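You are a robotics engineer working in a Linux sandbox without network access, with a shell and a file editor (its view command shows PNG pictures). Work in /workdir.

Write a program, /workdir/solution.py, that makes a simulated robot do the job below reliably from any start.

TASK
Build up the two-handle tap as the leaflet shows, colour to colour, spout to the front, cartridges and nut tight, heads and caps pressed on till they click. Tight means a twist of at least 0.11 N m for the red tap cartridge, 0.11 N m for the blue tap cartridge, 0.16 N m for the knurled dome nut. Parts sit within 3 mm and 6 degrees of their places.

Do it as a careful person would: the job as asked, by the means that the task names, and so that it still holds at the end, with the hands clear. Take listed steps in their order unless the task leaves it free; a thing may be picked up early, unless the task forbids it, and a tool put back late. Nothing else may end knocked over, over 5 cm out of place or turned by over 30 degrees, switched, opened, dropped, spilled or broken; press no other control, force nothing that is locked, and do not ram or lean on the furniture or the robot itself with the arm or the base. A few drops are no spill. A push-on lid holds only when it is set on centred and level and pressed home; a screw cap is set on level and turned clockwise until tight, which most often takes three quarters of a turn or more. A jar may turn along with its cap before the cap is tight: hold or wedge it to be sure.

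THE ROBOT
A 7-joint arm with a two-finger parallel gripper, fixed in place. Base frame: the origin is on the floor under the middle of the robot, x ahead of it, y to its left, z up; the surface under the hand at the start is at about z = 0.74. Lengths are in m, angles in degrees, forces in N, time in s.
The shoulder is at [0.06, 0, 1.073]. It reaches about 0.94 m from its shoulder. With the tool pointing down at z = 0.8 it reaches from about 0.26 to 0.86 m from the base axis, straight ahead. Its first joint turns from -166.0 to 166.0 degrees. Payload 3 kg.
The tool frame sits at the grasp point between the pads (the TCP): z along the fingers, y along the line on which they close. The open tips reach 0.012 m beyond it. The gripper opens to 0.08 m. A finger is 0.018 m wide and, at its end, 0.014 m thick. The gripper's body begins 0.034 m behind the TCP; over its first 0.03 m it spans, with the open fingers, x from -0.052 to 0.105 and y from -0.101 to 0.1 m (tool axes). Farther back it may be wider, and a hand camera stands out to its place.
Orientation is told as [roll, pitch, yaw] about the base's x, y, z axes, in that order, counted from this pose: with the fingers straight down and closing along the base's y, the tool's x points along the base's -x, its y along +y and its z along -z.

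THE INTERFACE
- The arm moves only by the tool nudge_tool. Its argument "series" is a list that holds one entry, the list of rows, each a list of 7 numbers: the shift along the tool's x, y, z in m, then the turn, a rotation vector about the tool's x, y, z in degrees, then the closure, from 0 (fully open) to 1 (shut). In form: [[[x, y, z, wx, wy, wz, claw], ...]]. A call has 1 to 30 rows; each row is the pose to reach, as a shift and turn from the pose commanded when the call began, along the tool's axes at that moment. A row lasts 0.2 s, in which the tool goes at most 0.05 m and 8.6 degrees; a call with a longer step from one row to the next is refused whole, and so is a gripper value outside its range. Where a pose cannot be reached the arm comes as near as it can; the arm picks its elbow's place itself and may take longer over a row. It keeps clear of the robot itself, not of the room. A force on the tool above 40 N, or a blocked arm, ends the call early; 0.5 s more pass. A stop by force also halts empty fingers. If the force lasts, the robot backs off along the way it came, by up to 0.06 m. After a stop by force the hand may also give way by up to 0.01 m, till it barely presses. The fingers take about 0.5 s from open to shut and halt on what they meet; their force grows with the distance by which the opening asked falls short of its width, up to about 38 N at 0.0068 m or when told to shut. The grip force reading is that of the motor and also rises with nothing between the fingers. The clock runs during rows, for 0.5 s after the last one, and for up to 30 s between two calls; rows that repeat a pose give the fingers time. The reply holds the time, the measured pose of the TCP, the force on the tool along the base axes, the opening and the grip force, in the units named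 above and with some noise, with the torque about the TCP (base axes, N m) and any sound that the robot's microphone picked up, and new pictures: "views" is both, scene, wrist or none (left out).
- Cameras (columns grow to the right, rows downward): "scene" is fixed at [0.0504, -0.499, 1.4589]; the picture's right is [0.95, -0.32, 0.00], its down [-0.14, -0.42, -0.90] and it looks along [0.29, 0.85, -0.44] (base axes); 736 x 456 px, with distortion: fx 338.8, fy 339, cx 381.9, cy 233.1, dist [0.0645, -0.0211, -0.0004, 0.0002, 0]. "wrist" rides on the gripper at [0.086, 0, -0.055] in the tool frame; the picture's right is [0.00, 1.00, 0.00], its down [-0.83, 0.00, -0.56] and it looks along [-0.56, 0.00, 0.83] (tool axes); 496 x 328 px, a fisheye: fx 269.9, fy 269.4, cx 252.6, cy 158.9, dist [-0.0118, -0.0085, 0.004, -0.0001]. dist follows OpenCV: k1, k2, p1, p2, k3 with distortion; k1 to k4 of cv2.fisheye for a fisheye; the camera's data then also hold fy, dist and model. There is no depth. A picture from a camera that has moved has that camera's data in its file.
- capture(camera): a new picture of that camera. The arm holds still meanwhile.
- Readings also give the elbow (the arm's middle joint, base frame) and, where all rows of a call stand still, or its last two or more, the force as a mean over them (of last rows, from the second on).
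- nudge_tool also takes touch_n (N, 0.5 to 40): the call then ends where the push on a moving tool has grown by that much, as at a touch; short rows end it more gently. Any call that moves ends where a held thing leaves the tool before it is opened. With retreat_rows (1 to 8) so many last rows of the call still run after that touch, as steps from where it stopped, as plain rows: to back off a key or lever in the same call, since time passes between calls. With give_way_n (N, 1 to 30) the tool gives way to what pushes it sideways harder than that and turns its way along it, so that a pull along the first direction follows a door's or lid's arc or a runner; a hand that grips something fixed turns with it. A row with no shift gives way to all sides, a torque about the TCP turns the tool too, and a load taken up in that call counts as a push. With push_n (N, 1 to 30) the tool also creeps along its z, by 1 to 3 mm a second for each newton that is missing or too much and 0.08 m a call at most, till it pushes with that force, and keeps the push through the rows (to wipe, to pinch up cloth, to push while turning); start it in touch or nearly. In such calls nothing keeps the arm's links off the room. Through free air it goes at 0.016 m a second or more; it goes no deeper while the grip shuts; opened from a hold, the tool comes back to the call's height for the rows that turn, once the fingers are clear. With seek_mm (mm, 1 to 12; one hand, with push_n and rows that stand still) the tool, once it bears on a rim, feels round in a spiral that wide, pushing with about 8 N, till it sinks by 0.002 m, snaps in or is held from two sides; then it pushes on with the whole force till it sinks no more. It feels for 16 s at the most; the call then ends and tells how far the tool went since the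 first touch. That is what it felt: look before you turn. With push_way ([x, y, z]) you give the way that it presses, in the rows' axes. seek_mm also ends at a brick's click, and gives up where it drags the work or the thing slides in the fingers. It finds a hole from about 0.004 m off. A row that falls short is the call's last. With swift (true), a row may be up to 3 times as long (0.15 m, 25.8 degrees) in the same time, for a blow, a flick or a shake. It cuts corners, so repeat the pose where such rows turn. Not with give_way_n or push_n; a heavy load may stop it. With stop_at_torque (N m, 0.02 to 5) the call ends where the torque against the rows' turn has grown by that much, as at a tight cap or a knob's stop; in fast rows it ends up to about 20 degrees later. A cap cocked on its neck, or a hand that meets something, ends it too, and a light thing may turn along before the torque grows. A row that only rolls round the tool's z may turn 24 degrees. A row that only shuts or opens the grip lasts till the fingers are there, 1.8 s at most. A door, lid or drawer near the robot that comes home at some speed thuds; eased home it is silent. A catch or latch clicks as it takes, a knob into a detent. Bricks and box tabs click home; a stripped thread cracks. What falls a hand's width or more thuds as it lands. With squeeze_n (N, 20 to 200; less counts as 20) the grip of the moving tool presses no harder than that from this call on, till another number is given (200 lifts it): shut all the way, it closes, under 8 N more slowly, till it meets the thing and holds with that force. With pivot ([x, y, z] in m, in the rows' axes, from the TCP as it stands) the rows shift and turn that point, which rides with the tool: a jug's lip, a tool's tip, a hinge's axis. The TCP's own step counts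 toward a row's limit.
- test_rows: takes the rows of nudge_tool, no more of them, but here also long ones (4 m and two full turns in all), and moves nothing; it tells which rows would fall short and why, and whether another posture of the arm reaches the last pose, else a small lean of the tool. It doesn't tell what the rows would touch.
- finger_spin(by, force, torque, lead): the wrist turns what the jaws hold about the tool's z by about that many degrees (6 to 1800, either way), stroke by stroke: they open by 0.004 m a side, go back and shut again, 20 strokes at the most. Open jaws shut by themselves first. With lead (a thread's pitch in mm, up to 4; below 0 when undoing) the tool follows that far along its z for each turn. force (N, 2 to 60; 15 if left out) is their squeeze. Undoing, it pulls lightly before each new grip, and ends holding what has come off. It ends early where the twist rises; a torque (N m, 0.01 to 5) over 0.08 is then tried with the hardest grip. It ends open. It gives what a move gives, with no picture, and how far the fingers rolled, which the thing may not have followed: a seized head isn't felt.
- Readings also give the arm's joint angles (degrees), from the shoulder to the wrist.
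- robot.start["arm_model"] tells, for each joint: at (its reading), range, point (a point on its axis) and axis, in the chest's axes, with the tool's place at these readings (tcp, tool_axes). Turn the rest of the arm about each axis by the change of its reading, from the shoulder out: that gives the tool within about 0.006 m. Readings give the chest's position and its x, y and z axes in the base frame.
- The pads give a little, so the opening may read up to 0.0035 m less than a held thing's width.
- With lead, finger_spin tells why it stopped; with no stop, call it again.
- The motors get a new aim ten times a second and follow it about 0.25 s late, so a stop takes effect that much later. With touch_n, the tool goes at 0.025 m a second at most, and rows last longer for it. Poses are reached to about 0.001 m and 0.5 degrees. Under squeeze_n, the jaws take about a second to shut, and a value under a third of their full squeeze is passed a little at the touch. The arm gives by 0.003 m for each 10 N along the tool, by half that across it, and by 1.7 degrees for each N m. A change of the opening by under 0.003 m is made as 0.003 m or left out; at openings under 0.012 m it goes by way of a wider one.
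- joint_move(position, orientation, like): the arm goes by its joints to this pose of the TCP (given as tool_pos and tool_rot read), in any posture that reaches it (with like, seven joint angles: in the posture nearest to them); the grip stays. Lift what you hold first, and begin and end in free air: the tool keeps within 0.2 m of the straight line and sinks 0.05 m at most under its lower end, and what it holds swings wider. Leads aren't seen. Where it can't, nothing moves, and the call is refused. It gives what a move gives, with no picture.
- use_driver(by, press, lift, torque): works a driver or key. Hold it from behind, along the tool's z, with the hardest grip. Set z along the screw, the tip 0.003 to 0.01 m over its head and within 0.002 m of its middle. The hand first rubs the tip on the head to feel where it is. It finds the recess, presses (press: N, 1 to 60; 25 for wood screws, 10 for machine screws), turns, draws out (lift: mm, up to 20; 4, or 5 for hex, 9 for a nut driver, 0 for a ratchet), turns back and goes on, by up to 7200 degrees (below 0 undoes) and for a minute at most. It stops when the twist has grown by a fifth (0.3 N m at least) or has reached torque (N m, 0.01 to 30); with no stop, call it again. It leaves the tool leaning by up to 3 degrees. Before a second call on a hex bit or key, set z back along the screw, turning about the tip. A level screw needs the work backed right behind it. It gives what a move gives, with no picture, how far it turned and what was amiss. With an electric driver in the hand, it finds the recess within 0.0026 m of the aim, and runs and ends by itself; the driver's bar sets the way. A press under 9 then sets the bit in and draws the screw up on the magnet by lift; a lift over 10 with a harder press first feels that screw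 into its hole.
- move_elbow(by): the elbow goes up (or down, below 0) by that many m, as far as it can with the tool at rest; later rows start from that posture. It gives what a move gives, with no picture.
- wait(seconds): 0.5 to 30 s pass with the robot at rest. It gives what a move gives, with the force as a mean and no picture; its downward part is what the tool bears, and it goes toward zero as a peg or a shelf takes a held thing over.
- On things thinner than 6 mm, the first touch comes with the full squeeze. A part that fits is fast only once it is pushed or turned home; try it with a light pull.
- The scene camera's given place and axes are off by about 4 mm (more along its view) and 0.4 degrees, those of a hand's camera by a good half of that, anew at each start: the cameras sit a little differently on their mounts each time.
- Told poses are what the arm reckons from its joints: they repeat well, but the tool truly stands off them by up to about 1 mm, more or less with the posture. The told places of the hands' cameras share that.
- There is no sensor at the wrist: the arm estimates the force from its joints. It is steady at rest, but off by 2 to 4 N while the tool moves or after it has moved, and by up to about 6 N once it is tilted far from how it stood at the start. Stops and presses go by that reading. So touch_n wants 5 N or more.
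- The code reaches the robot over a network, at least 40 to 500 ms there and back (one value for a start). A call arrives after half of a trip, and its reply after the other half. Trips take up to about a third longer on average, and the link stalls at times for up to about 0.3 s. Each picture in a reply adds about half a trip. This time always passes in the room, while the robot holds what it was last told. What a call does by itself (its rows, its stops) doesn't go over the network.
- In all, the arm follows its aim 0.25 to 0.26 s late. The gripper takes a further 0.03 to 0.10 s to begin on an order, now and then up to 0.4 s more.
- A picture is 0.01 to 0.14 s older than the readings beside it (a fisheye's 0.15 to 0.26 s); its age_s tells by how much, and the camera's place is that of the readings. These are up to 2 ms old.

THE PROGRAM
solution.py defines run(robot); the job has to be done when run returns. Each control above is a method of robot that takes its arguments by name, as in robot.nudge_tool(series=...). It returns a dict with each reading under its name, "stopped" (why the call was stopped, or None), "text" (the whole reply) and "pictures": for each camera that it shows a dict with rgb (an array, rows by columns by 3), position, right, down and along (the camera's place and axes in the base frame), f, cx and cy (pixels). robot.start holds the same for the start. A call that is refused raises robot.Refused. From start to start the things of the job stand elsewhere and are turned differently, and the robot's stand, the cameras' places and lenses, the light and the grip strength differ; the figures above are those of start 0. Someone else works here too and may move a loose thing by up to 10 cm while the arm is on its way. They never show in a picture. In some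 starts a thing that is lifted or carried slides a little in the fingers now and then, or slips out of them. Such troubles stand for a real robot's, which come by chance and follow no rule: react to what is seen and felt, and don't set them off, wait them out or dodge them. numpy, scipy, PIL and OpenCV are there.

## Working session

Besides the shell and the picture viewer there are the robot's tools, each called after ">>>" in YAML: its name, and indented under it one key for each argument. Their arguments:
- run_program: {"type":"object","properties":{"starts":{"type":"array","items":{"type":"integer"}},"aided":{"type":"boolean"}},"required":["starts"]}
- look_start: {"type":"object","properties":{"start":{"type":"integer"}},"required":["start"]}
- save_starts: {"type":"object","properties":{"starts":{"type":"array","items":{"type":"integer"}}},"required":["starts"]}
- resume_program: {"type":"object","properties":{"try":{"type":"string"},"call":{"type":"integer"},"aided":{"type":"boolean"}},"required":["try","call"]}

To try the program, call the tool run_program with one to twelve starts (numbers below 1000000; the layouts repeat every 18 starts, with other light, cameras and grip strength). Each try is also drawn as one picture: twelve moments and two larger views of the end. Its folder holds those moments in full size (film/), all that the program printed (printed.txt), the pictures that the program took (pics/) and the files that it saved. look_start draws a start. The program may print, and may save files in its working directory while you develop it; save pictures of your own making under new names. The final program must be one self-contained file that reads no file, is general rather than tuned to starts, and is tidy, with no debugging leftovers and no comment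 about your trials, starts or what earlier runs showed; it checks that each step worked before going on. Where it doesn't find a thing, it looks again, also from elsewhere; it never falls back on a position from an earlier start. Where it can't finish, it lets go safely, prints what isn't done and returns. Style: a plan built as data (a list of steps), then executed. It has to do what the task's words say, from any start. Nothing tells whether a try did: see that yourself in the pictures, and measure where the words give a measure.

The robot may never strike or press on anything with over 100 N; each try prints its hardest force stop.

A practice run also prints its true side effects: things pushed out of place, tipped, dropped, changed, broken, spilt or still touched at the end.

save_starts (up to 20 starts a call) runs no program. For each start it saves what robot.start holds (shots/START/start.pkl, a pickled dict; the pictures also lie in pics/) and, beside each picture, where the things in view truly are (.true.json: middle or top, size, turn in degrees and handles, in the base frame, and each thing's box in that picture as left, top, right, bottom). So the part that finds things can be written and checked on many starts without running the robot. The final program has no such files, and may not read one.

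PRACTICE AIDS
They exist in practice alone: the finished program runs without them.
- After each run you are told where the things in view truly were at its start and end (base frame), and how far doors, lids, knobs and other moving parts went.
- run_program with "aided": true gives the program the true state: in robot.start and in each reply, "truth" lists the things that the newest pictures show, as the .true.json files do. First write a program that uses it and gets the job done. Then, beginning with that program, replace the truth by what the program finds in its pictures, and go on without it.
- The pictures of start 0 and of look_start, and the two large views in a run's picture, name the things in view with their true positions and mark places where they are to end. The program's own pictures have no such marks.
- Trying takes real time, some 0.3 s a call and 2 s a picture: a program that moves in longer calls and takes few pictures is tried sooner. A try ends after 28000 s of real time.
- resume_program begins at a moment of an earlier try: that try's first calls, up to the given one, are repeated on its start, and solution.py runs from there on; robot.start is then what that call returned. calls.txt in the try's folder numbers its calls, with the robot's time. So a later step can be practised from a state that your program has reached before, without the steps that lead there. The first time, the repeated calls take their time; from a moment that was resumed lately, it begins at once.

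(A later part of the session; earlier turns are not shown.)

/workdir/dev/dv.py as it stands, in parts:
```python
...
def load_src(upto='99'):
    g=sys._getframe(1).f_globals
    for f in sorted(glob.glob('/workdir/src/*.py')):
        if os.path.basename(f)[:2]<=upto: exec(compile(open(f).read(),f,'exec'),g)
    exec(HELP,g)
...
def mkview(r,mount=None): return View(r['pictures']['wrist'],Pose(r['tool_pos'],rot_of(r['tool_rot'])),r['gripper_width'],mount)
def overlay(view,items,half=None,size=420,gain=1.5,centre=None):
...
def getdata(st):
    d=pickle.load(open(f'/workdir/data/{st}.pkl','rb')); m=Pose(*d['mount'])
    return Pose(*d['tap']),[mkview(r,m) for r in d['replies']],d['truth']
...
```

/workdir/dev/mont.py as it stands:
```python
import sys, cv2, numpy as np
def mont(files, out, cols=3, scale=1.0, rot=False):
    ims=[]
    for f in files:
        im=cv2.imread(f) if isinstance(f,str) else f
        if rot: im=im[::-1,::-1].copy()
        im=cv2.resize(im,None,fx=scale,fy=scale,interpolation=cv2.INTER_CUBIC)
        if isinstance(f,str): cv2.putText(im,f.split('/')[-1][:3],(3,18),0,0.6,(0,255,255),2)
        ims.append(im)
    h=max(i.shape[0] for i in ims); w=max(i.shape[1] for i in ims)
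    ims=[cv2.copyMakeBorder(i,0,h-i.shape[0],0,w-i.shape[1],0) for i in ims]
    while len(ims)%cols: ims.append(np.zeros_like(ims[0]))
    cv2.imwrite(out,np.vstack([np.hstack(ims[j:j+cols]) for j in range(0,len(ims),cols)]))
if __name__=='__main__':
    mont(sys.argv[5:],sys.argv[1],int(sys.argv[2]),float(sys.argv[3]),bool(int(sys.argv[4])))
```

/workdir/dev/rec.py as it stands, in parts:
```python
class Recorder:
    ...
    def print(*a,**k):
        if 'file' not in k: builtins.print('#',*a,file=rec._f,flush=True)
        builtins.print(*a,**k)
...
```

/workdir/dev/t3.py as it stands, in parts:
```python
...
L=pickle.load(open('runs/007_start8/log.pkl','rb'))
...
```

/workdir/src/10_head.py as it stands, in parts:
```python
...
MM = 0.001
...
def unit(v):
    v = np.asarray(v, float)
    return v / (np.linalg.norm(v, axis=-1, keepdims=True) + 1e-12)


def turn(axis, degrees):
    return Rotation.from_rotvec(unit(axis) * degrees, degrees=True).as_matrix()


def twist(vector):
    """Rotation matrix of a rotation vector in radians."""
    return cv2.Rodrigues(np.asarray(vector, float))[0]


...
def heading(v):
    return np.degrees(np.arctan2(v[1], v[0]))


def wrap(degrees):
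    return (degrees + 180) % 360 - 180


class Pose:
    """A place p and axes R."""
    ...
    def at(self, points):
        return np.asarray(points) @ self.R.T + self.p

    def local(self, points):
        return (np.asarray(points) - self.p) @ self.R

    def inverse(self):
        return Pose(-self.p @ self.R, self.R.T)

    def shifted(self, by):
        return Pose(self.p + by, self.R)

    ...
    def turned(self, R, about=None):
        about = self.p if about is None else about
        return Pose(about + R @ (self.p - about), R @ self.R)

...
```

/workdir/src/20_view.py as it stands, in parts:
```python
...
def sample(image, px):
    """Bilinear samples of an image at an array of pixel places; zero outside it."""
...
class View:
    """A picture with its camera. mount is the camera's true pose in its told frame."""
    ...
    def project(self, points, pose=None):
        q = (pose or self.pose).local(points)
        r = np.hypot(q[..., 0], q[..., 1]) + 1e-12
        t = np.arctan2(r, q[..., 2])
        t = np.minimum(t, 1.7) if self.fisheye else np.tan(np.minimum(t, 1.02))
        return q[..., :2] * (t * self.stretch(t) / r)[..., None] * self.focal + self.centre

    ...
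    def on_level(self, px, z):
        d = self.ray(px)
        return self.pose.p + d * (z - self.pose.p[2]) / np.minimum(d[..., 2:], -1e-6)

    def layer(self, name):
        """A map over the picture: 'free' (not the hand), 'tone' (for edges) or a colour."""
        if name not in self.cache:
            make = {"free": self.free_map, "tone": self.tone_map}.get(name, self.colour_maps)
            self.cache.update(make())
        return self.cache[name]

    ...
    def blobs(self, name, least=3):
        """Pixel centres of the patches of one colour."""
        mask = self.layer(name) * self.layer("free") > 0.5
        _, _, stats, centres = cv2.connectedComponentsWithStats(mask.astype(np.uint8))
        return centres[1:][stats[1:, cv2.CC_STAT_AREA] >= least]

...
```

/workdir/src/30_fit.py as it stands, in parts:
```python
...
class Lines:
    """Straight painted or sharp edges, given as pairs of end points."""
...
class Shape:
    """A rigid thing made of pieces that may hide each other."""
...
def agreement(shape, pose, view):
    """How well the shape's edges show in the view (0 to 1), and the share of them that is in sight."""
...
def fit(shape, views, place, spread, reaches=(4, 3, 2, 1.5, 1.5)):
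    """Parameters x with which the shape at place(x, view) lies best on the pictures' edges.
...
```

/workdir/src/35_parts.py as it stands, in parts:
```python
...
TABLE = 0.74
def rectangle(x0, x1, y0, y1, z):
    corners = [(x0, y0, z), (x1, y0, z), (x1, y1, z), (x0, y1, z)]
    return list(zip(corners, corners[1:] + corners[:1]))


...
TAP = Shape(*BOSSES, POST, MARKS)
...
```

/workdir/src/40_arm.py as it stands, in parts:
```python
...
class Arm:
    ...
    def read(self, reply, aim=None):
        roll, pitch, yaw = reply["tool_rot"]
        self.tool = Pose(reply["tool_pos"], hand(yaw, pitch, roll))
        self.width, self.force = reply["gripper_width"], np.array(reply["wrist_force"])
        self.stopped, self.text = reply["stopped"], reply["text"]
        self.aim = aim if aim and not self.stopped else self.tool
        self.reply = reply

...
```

```bash
cd /workdir && cat > src/50_tap.py <<'E'


# ---------------------------------------------------------------- finding the tap

def tap_colour_spots():
    """(colour, weight, points in the tap's frame) by which the bare tap is known."""
    turns = np.arange(4) * np.pi / 2
    spots = [("brass", 1.0, [(u + 12 * np.cos(t), 12 * np.sin(t), z) for t in turns for z in (49, 57)])
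             for u in (-90, 90)]
    spots += [("brass", 1.5, [(a, a, z) for a in (-4, 4) for z in (54, 69, 84, 99)]),
              ("red", 1.0, [(-90 + u, -37, 18) for u in (-12, 0, 12)]),
              ("blue", 0.7, [(90 + u, -37, 18) for u in (-12, 0, 12)]),
              ("dark", 1.0, [(u, -43, 18) for u in (-130, -50, -20, 20, 50, 130)]
               + [(u, v, 18) for u in (-133, 133) for v in (-20, 20)])]
    return [(colour, weight, np.array(points) * MM) for colour, weight, points in spots]


def guess_tap(views):
    """Rough poses of the tap from its colours, each with its merit, the best first."""
    spots = tap_colour_spots()
    maps = [{colour: cv2.GaussianBlur(cv2.dilate(view.layer(colour), np.ones((3, 3))), (0, 0), 1)
             for colour, _, _ in spots} for view in views]

    def merit(tries):
        c, s = np.cos(tries[:, 2:]), np.sin(tries[:, 2:])
        total = np.zeros((len(views), len(tries)))
        for colour, weight, points in spots:
            u, v, z = points.T
            places = np.stack([tries[:, :1] + c * u - s * v, tries[:, 1:2] + s * u + c * v, TABLE + z + 0 * c], -1)
            for i, view in enumerate(views):
                total[i] += weight * sample(maps[i][colour], view.project(places)).mean(1)
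        return (total.max(0) + total.sum(0)) / 2

    seeds = np.concatenate([view.on_level(view.blobs("brass"), TABLE + 0.05) for view in views])
    tries = np.array([(x - u * np.cos(t), y - u * np.sin(t), t) for x, y, _ in seeds if np.hypot(x, y) < 1.1
                      for u in (-0.09, 0.09) for t in np.radians(np.arange(0, 360, 4))])
    if not len(tries):
        return []
    tries = tries[np.argsort(-merit(tries))[:20]]
    moves = np.array(list(itertools.product((-1, 0, 1), repeat=3))) * [MM, MM, 0.01]
    for size in (8, 4, 4, 2, 2, 1, 1):
        near = tries[:, None] + size * moves
        tries = near[np.arange(len(near)), merit(near.reshape(-1, 3)).reshape(len(near), -1).argmax(1)]
    found = []
    for worth, (x, y, t) in sorted(zip(merit(tries), tries.tolist()), reverse=True):
        pose = Pose([x, y, TABLE], turn(Z, np.degrees(t)))
        if all(np.linalg.norm(pose.at(0.1 * X) - other.at(0.1 * X)) > 0.04 for _, other in found):
            found.append((worth, pose))
    return found


def calibrate(views, guess):
    """The tap's pose and the camera's true mount, from views of the tap, and the worst agreement."""
    def mount_of(x):
        return Pose(x[4:7], twist(x[7:10]))

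    def tap_of(x):
        return guess.turned(twist(x[3] * Z)).shifted(x[:3])

    def place(x, view):
        return view.pose @ (view.told @ mount_of(x)).inverse() @ tap_of(x)

    spread = [0.005, 0.005, 0.001, 0.02, 0.003, 0.003, 0.004, 0.005, 0.005, 0.005]
    results = []
    for reaches in ((10, 7, 5, 3, 2, 1.5, 1.5, 1.5), (5, 5, 4, 3, 2, 1.5, 1.5, 1.5)):
        x = fit(TAP, views, place, spread, reaches)
        results.append((min(agreement(TAP, place(x, view), view)[0] for view in views), x))
    worst, x = max(results, key=lambda result: result[0])
    return tap_of(x), mount_of(x), worst
E
cat > dev/mkdata.py <<'E'
from dv import *
load_src('50')
for st in range(18):
    f=sorted(glob.glob(f'runs/01[456]_start{st}/log.pkl'))[-1]; L=pickle.load(open(f,'rb'))
    tap0=Pose(*L[1][1]); V=[mkview(r) for n,r in L if n=='tap']; t0=time.time()
    g0=guess_tap([View(p) for p in L[0][1]['pictures'].values()]); g1=guess_tap(V[:1]); g=guess_tap(V[:3])
    tap,mount,worst=calibrate(V,g[0][1])
    err=lambda p:((tap.local(p.p)[:2]*1e3).round(1).tolist(),round(wrap(heading(p.R[:,0])-heading(tap.R[:,0])),1))
    print(st,[round(a,1) for a,_ in g0[:2]],err(g0[0][1]),[round(a,1) for a,_ in g1[:2]],err(g1[0][1]),err(g[0][1]),tap.p[2].round(4),round(heading(tap.R[:,0]),2),(mount.p*1e3).round(1),round(worst,2),round(time.time()-t0,1))
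    d=pickle.load(open(f'data/{st}.pkl','rb')); d['tap']=(tap.p,tap.R); d['mount']=(mount.p,mount.R)
    pickle.dump(d,open(f'data/{st}.pkl','wb'))
E
python dev/mkdata.py 2>&1 | sed 's/np.float64//g'
```

```text
0 [(8.2)] ([4.1, -5.7], (-0.5)) [(6.2), (4.2)] ([4.5, -1.9], (0.0)) ([4.1, -2.2], (-0.5)) 0.7402 -45.17 [ 3.   1.8 -4.1] 0.67 0.7
1 [(8.4), (6.2)] ([-3.2, -3.0], (-0.5)) [(6.2), (4.3)] ([1.3, -0.9], (0.7)) ([2.0, -0.3], (0.1)) 0.7394 -0.12 [ 1.1 -1.  -2.9] 0.68 0.7
2 [(8.7), (6.3)] ([2.9, 0.9], (-0.5)) [(6.2), (4.3)] ([1.1, -1.6], (0.0)) ([0.9, 0.4], (-0.5)) 0.7394 -0.04 [ 0.6  0.8 -1.4] 0.68 0.7
3 [(8.9), (6.2)] ([3.8, -1.6], (-0.1)) [(6.2), (4.2)] ([2.8, -1.0], (0.4)) ([3.2, -0.4], (-0.1)) 0.7392 -45.0 [ 1.1  0.1 -3.8] 0.63 0.7
4 [(8.5), (6.1)] ([-3.1, -1.2], (-0.5)) [(6.2), (4.2)] ([1.6, -1.7], (0.0)) ([1.0, -0.5], (-1.1)) 0.7397 -0.04 [ 0.6 -0.1  4.8] 0.66 0.7
5 [(9.0), (6.3)] ([1.7, -2.9], (0.4)) [(6.2), (4.2)] ([0.9, -0.6], (0.4)) ([1.0, -0.1], (-0.2)) 0.7388 -44.95 [-0.4 -0.3  0.9] 0.66 0.7
6 [(8.0), (5.9)] ([-7.2, -1.6], (-0.1)) [(6.2), (4.2)] ([0.2, -0.7], (0.5)) ([0.2, 0.9], (-0.1)) 0.7386 0.08 [-0.8 -0.8 -2.5] 0.67 0.7
7 [(8.0), (5.7)] ([-3.7, -4.9], (0.1)) [(6.1), (4.2)] ([2.7, -1.9], (0.7)) ([1.9, -0.3], (0.2)) 0.7396 -0.15 [ 0.3  1.3 -4.3] 0.68 0.7
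8 [(8.8), (6.3)] ([-3.7, 0.1], (-0.0)) [(6.2), (4.2)] ([-0.1, -3.4], (0.6)) ([-0.9, -0.6], (-0.6)) 0.7402 0.02 [0.8 0.5 5.4] 0.66 0.7
9 [(7.1), (5.2)] ([-1.9, -0.2], (-0.3)) [(6.2), (4.2)] ([-0.5, -1.9], (0.3)) ([-0.5, 0.6], (0.3)) 0.7398 -0.27 [-1.  -0.1 -4.9] 0.61 0.7
10 [(8.4), (6.1)] ([-5.2, -1.4], (0.5)) [(6.2), (4.3)] ([1.6, -0.9], (0.5)) ([2.1, 0.2], (-0.1)) 0.7388 0.06 [ 0.8 -1.2 -3. ] 0.66 0.7
11 [(7.8), (5.5)] ([3.9, 4.1], (-0.0)) [(6.2), (4.1)] ([3.3, -1.8], (0.5)) ([2.5, -1.1], (-0.0)) 0.7395 0.03 [ 2.4  1.  -3.7] 0.64 0.7
12 [(8.0), (5.6)] ([0.2, 1.0], (-0.3)) [(6.2), (4.2)] ([3.0, -4.4], (-0.2)) ([1.6, -1.6], (-0.2)) 0.74 -44.89 [ 1.1  2.4 -0.6] 0.66 0.8
13 [(8.0), (5.6)] ([-5.3, -1.9], (0.0)) [(6.2), (4.3)] ([0.8, -2.4], (0.6)) ([0.8, -0.6], (0.0)) 0.7393 -0.01 [ 0.7  1.  -2.3] 0.65 0.8
14 [(8.0), (5.5)] ([3.9, 6.4], (-0.4)) [(6.2), (4.3)] ([1.7, -5.9], (0.7)) ([-0.4, -1.8], (-0.4)) 0.7395 -44.78 [0.7 1.8 3.7] 0.68 0.7
15 [(8.4), (5.9)] ([1.1, 0.3], (-0.3)) [(6.2), (4.3)] ([0.0, -2.0], (0.3)) ([0.3, 1.2], (-0.3)) 0.7385 -44.83 [-1.  -1.8 -0.8] 0.63 0.7
16 [(8.6), (5.8)] ([2.7, 0.4], (0.3)) [(6.2), (4.2)] ([2.2, -1.4], (0.3)) ([2.1, 0.6], (-0.8)) 0.7398 -90.06 [ 0.7  0.1 -1. ] 0.65 0.7
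17 [(3.7), (2.2)] ([10.1, 15.4], (-4.7)) [(6.1), (4.2)] ([1.5, 1.9], (-0.1)) ([1.3, 3.4], (-0.7)) 0.7393 0.14 [-0.9 -2.  -5.6] 0.68 0.7
```

```bash
cd /workdir && cat > dev/p1.py <<'E'
from dv import *
load_src('50')
out=[]
for st in (1,3,11,14,9,0):
    tap,V,T=getdata(st); S=V[6:]
    U,W=np.meshgrid(np.arange(-0.3,0.4,0.01),np.arange(-0.26,-0.06,0.01)); P=tap.at(np.stack([U,W,0*U],-1)).reshape(-1,3)
    for v in (S[1],S[4]):
        rgb=cv2.GaussianBlur(v.rgb.astype(np.float32),(0,0),0.8)+8
        L=np.log(rgb); c=np.dstack([L[...,0]-L[...,2],2*L[...,1]-L[...,0]-L[...,2]])
        ok=v.read('free',P)>0.99; m=np.median(sample(c,v.project(P[ok])),0)
        print(st,m.round(2),np.percentile(sample(c,v.project(P[ok]))[:,0],[10,30,70,80]).round(2))
        d=np.clip((c[...,0]-m[0])/0.5,0,1)
        out+= [v.rgb[::-1,::-1,::-1].copy(),cv2.cvtColor((d[::-1,::-1]*255).astype(np.uint8),cv2.COLOR_GRAY2BGR)]
mont(out,'dev/m.png',4,0.85)
E
python dev/p1.py
```

```text
1 [-0.05  0.06] [-0.07 -0.06 -0.04 -0.03]
1 [-0.06  0.06] [-0.08 -0.07 -0.05 -0.04]
3 [-0.1   0.05] [-0.12 -0.11 -0.09 -0.08]
3 [-0.1   0.05] [-0.12 -0.11 -0.06 -0.05]
11 [-0.05  0.03] [-0.07 -0.07 -0.    0.2 ]
11 [-0.05  0.03] [-0.08 -0.07 -0.04 -0.02]
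14 [-0.09  0.  ] [-0.11 -0.1  -0.06  0.07]
14 [-0.09 -0.  ] [-0.12 -0.1  -0.07 -0.05]
9 [-0.14  0.08] [-0.18 -0.17 -0.13 -0.12]
9 [-0.16  0.07] [-0.19 -0.18 -0.14 -0.13]
0 [-0.18  0.03] [-0.21 -0.2  -0.16 -0.15]
0 [-0.19  0.02] [-0.21 -0.2  -0.17 -0.17]
```

View /workdir/dev/m.png

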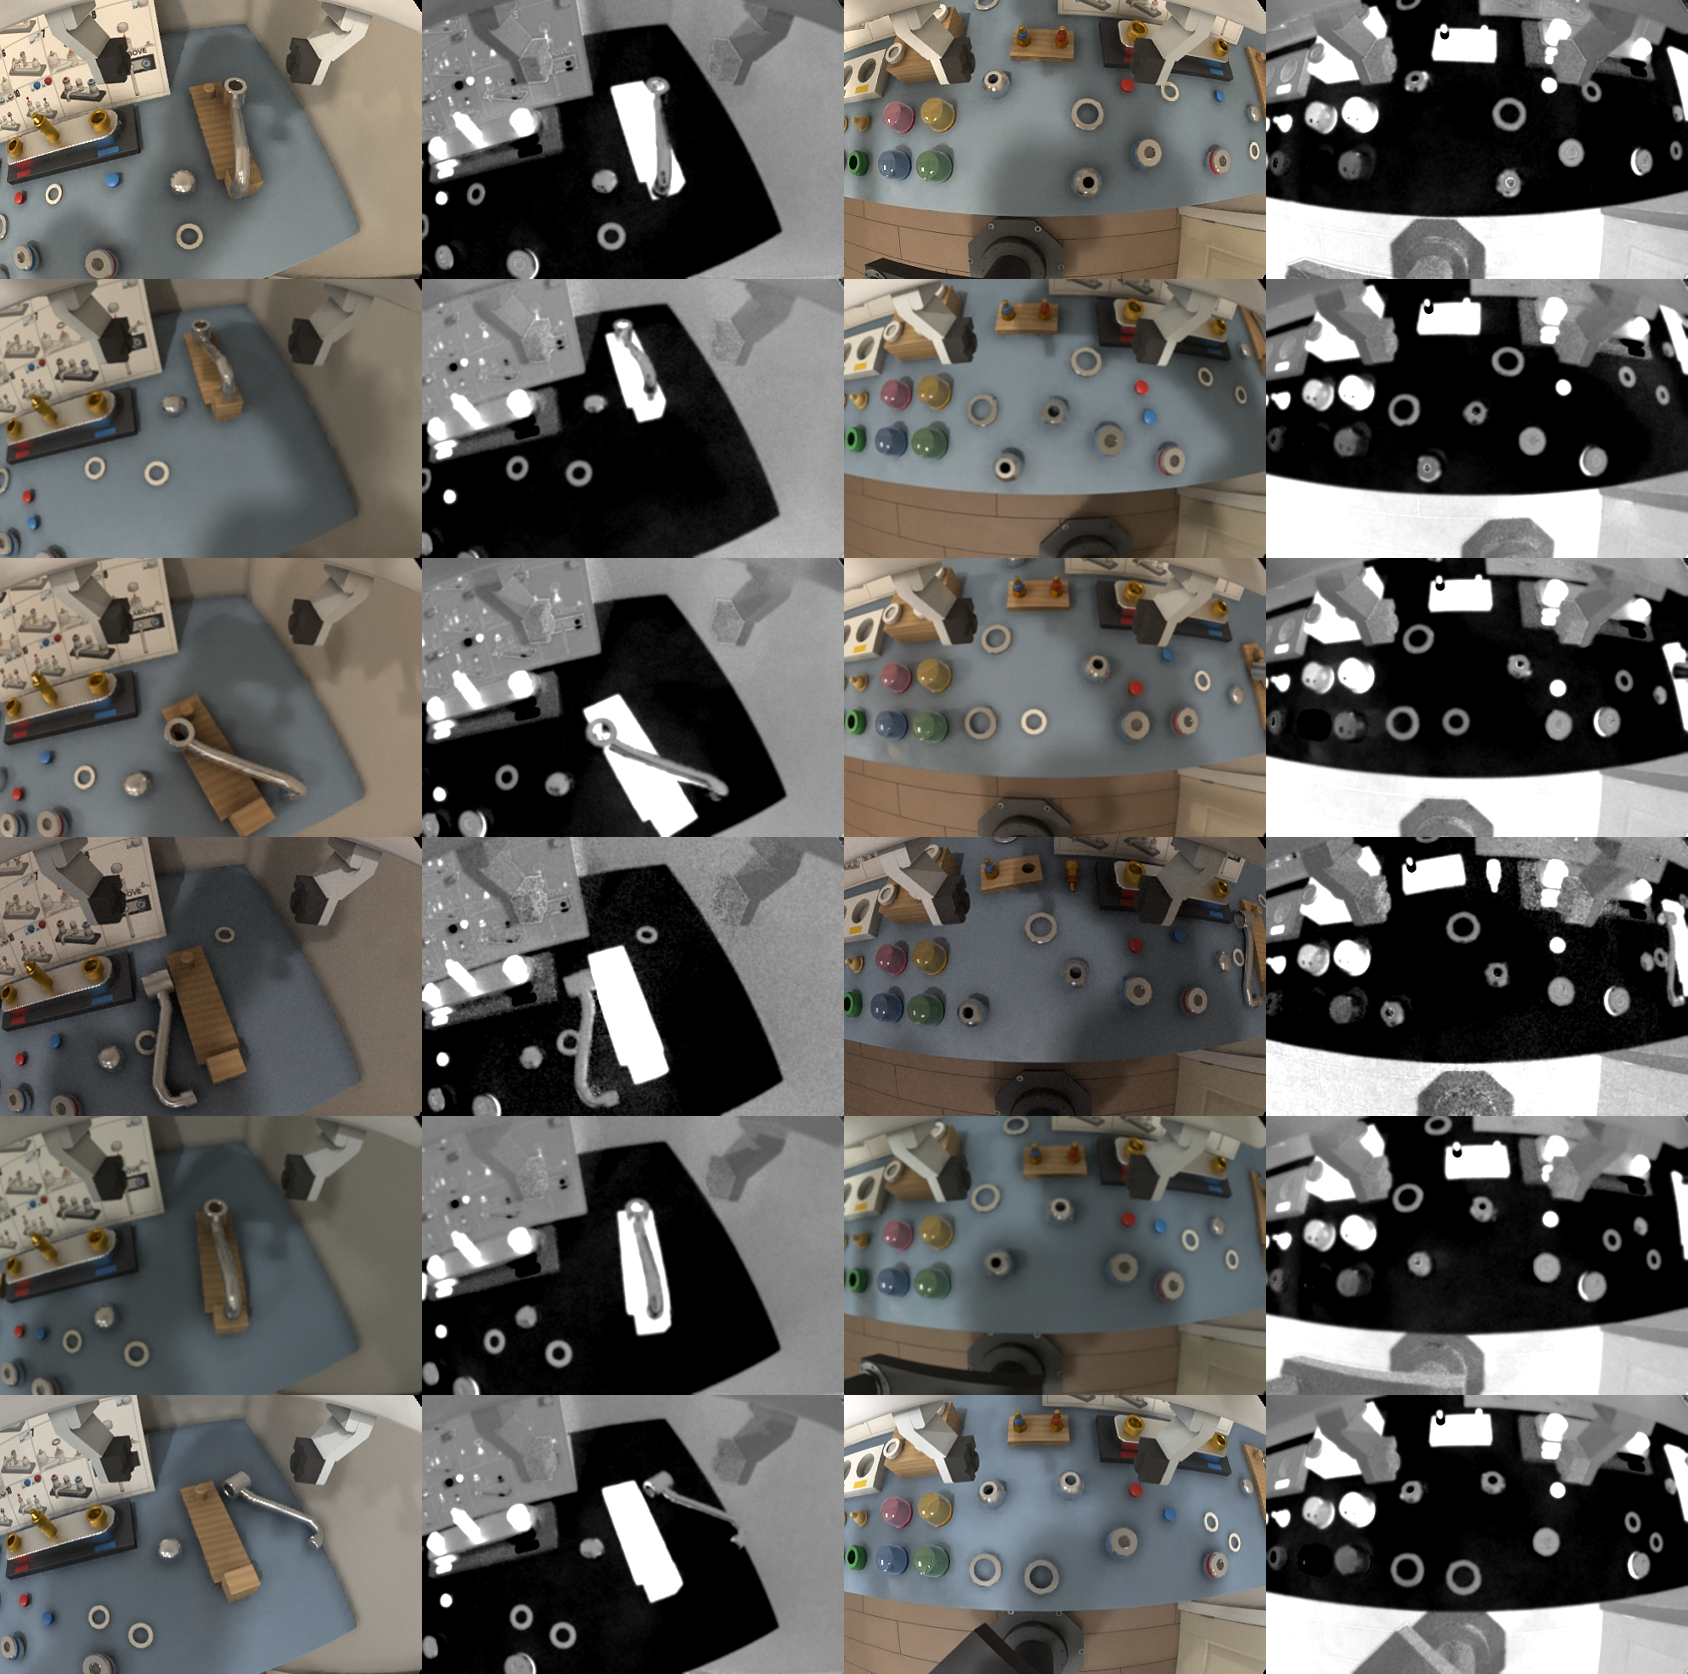

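```bash
cd /workdir && cat > dev/p2.py <<'E'
from dv import *
load_src('50')
import collections
acc=collections.defaultdict(list)
def chroma(v):
    L=np.log(cv2.GaussianBlur(v.rgb.astype(np.float32),(0,0),0.7)+8); return np.dstack([L[...,0]-L[...,2],2*L[...,1]-L[...,0]-L[...,2],L.mean(2)])
for st in range(18):
    tap,V,T=getdata(st); C=[chroma(v) for v in V]
    U,W=np.meshgrid(np.arange(-0.3,0.4,0.01),np.arange(-0.26,-0.06,0.01)); P=tap.at(np.stack([U,W,0*U],-1)).reshape(-1,3)
    m=np.median(np.concatenate([sample(c,v.project(P[v.read('free',P)>0.99])) for v,c in zip(V,C) if (v.read('free',P)>0.99).any()]),0)
    def add(name,pt,side=0):
        r=[]
        for v,c in zip(V,C):
            d=v.pose.p-pt; p=pt+side*unit(d*[1,1,0])
            if v.read('free',p[None])[0]>0.99 and (unit(d)[2]>0.8 if not side else 0.4<unit(d)[2]<0.85): r.append(sample(c,v.project(p[None]))[0]-m)
        if r: acc[name].append(np.median(r,0))
    for t in T:
        c=np.array(t['centre']); f=np.array([*c[:2],t['foot_top_z'][0]-0.0006]); n=t['name']
        if 'index' in n: add(n,f+0.014*Z)
        if 'head' in n: add(n+' band',f+0.0193*Z,0.022); add('head top',f+[0.014,0,0.028]); add('head mid',f+[0,0,0.022])
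        if 'glide' in n: add(n,f+[0.0147,0,0.005])
        if 'base ring' in n: add(n,f+[0.02,0,0.008])
        if 'nut' in n: add(n,f+[0.005,0,0.023])
        if 'shroud' in n: add(n,f+[0.011,0,0.032]); add('shroud hole',f+0.03*Z)
        if 'cartridge' in n and t['tilt']<5: add(n+' 35',f+0.035*Z,0.007); add(n+' 23',f+0.023*Z,0.01); add(n+' 47',f+0.047*Z,0.004);add(n+' top',f+0.053*Z)
        if n=='valve block': add(n,f+0.016*Z)
    add('boss',tap.at([0.09+0.013,0,0.059])); add('deck',tap.at([0.045,0,0.044])); add('plate',tap.at([0.03,-0.04,0.018])); add('leaflet',tap.at([0,0.2,0.2]))
np.set_printoptions(precision=2,suppress=True,linewidth=200)
for k,v in acc.items(): print(f'{k:26s}',len(v),np.min(v,0),np.median(v,0),np.max(v,0))
E
python dev/p2.py
```

```text
base ring                  36 [ 0.25 -0.02  0.01] [ 0.28 -0.    0.21] [0.31 0.01 0.38]
valve shroud               36 [ 0.23 -0.02  0.03] [ 0.26 -0.01  0.19] [0.3  0.01 0.43]
shroud hole                29 [-0.07 -0.11 -2.17] [ 0.02  0.01 -1.24] [ 0.22  0.1  -0.14]
glide ring                 35 [ 0.25  0.01 -0.13] [0.31 0.02 0.37] [0.33 0.04 0.63]
red tap cartridge 35       9 [ 1.39 -0.87 -1.09] [ 1.47 -0.82 -0.97] [ 1.54 -0.76 -0.86]
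red tap cartridge 23       9 [ 1.96  0.85 -1.05] [ 2.05  0.96 -0.9 ] [ 2.1   1.04 -0.84]
red tap cartridge 47       9 [ 1.37  0.25 -0.95] [ 1.42  0.5  -0.8 ] [ 1.57  0.58 -0.71]
red tap cartridge top      9 [ 1.32  0.52 -0.59] [ 1.43  0.63 -0.47] [ 1.51  0.72 -0.29]
red tap head band          18 [ 0.59 -0.77 -0.93] [ 0.83 -0.66 -0.73] [ 0.95 -0.46 -0.45]
head top                   36 [ 0.28 -0.01  0.02] [0.3  0.   0.14] [0.32 0.01 0.29]
head mid                   36 [ 0.27 -0.03 -0.56] [ 0.29 -0.   -0.38] [ 0.31  0.01 -0.23]
red index cap              18 [ 1.27 -1.   -0.65] [ 1.32 -0.94 -0.51] [ 1.38 -0.87 -0.34]
blue tap cartridge 35      18 [-0.61  0.01 -0.75] [-0.52  0.05 -0.56] [-0.39  0.09 -0.39]
blue tap cartridge 23      18 [ 1.89  0.8  -1.07] [ 2.05  0.97 -0.88] [ 2.25  1.13 -0.75]
blue tap cartridge 47      18 [ 0.47  0.09 -0.79] [ 1.04  0.38 -0.66] [ 1.31  0.51 -0.51]
blue tap cartridge top     18 [ 0.9   0.28 -0.55] [ 1.27  0.55 -0.32] [ 1.39  0.65 -0.21]
blue tap head band         18 [-0.53 -0.01 -0.72] [-0.41  0.03 -0.62] [-0.27  0.07 -0.29]
blue index cap             18 [-0.7   0.09 -0.44] [-0.64  0.11 -0.24] [-0.59  0.12  0.03]
knurled dome nut           18 [ 0.29 -0.    0.12] [0.31 0.01 0.18] [0.31 0.01 0.24]
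valve block                18 [ 0.66  0.08 -0.34] [ 0.69  0.09 -0.03] [0.73 0.1  0.26]
boss                       18 [ 1.45  0.67 -0.61] [ 1.5   0.72 -0.45] [ 1.6   0.79 -0.39]
deck                       18 [ 0.29 -0.01  0.14] [0.3  0.01 0.24] [0.32 0.02 0.37]
plate                      18 [ 0.16 -0.06 -1.2 ] [ 0.18 -0.04 -1.03] [ 0.2  -0.02 -0.76]
```

```bash
cd /workdir && cat > dev/p3.py <<'E'
from dv import *
load_src('50')
out=[]
def box(x,y,z0,z1,cx=0,cy=0):
    r=rectangle(cx-x/2,cx+x/2,cy-y/2,cy+y/2,z1); return r+rectangle(cx-x/2,cx+x/2,cy-y/2,cy+y/2,z0)+[(a,(*a[:2],z0)) for a,b in r]
for st in (0,8,16):
    tap,V,T=getdata(st)
    t=[t for t in T if t['name']=='spout rest'][0]; p=Pose([*t['centre'][:2],tap.p[2]],turn(Z,t['yaw']))
    S=Shape(Lines(box(60,212,0,14)))
    for v in (V[6],V[7],V[8]): out.append(overlay(v,[(S,p)],size=520))
mont(out,'dev/m.png',3,1)
E
python dev/p3.py
```

```text
(no output)
```

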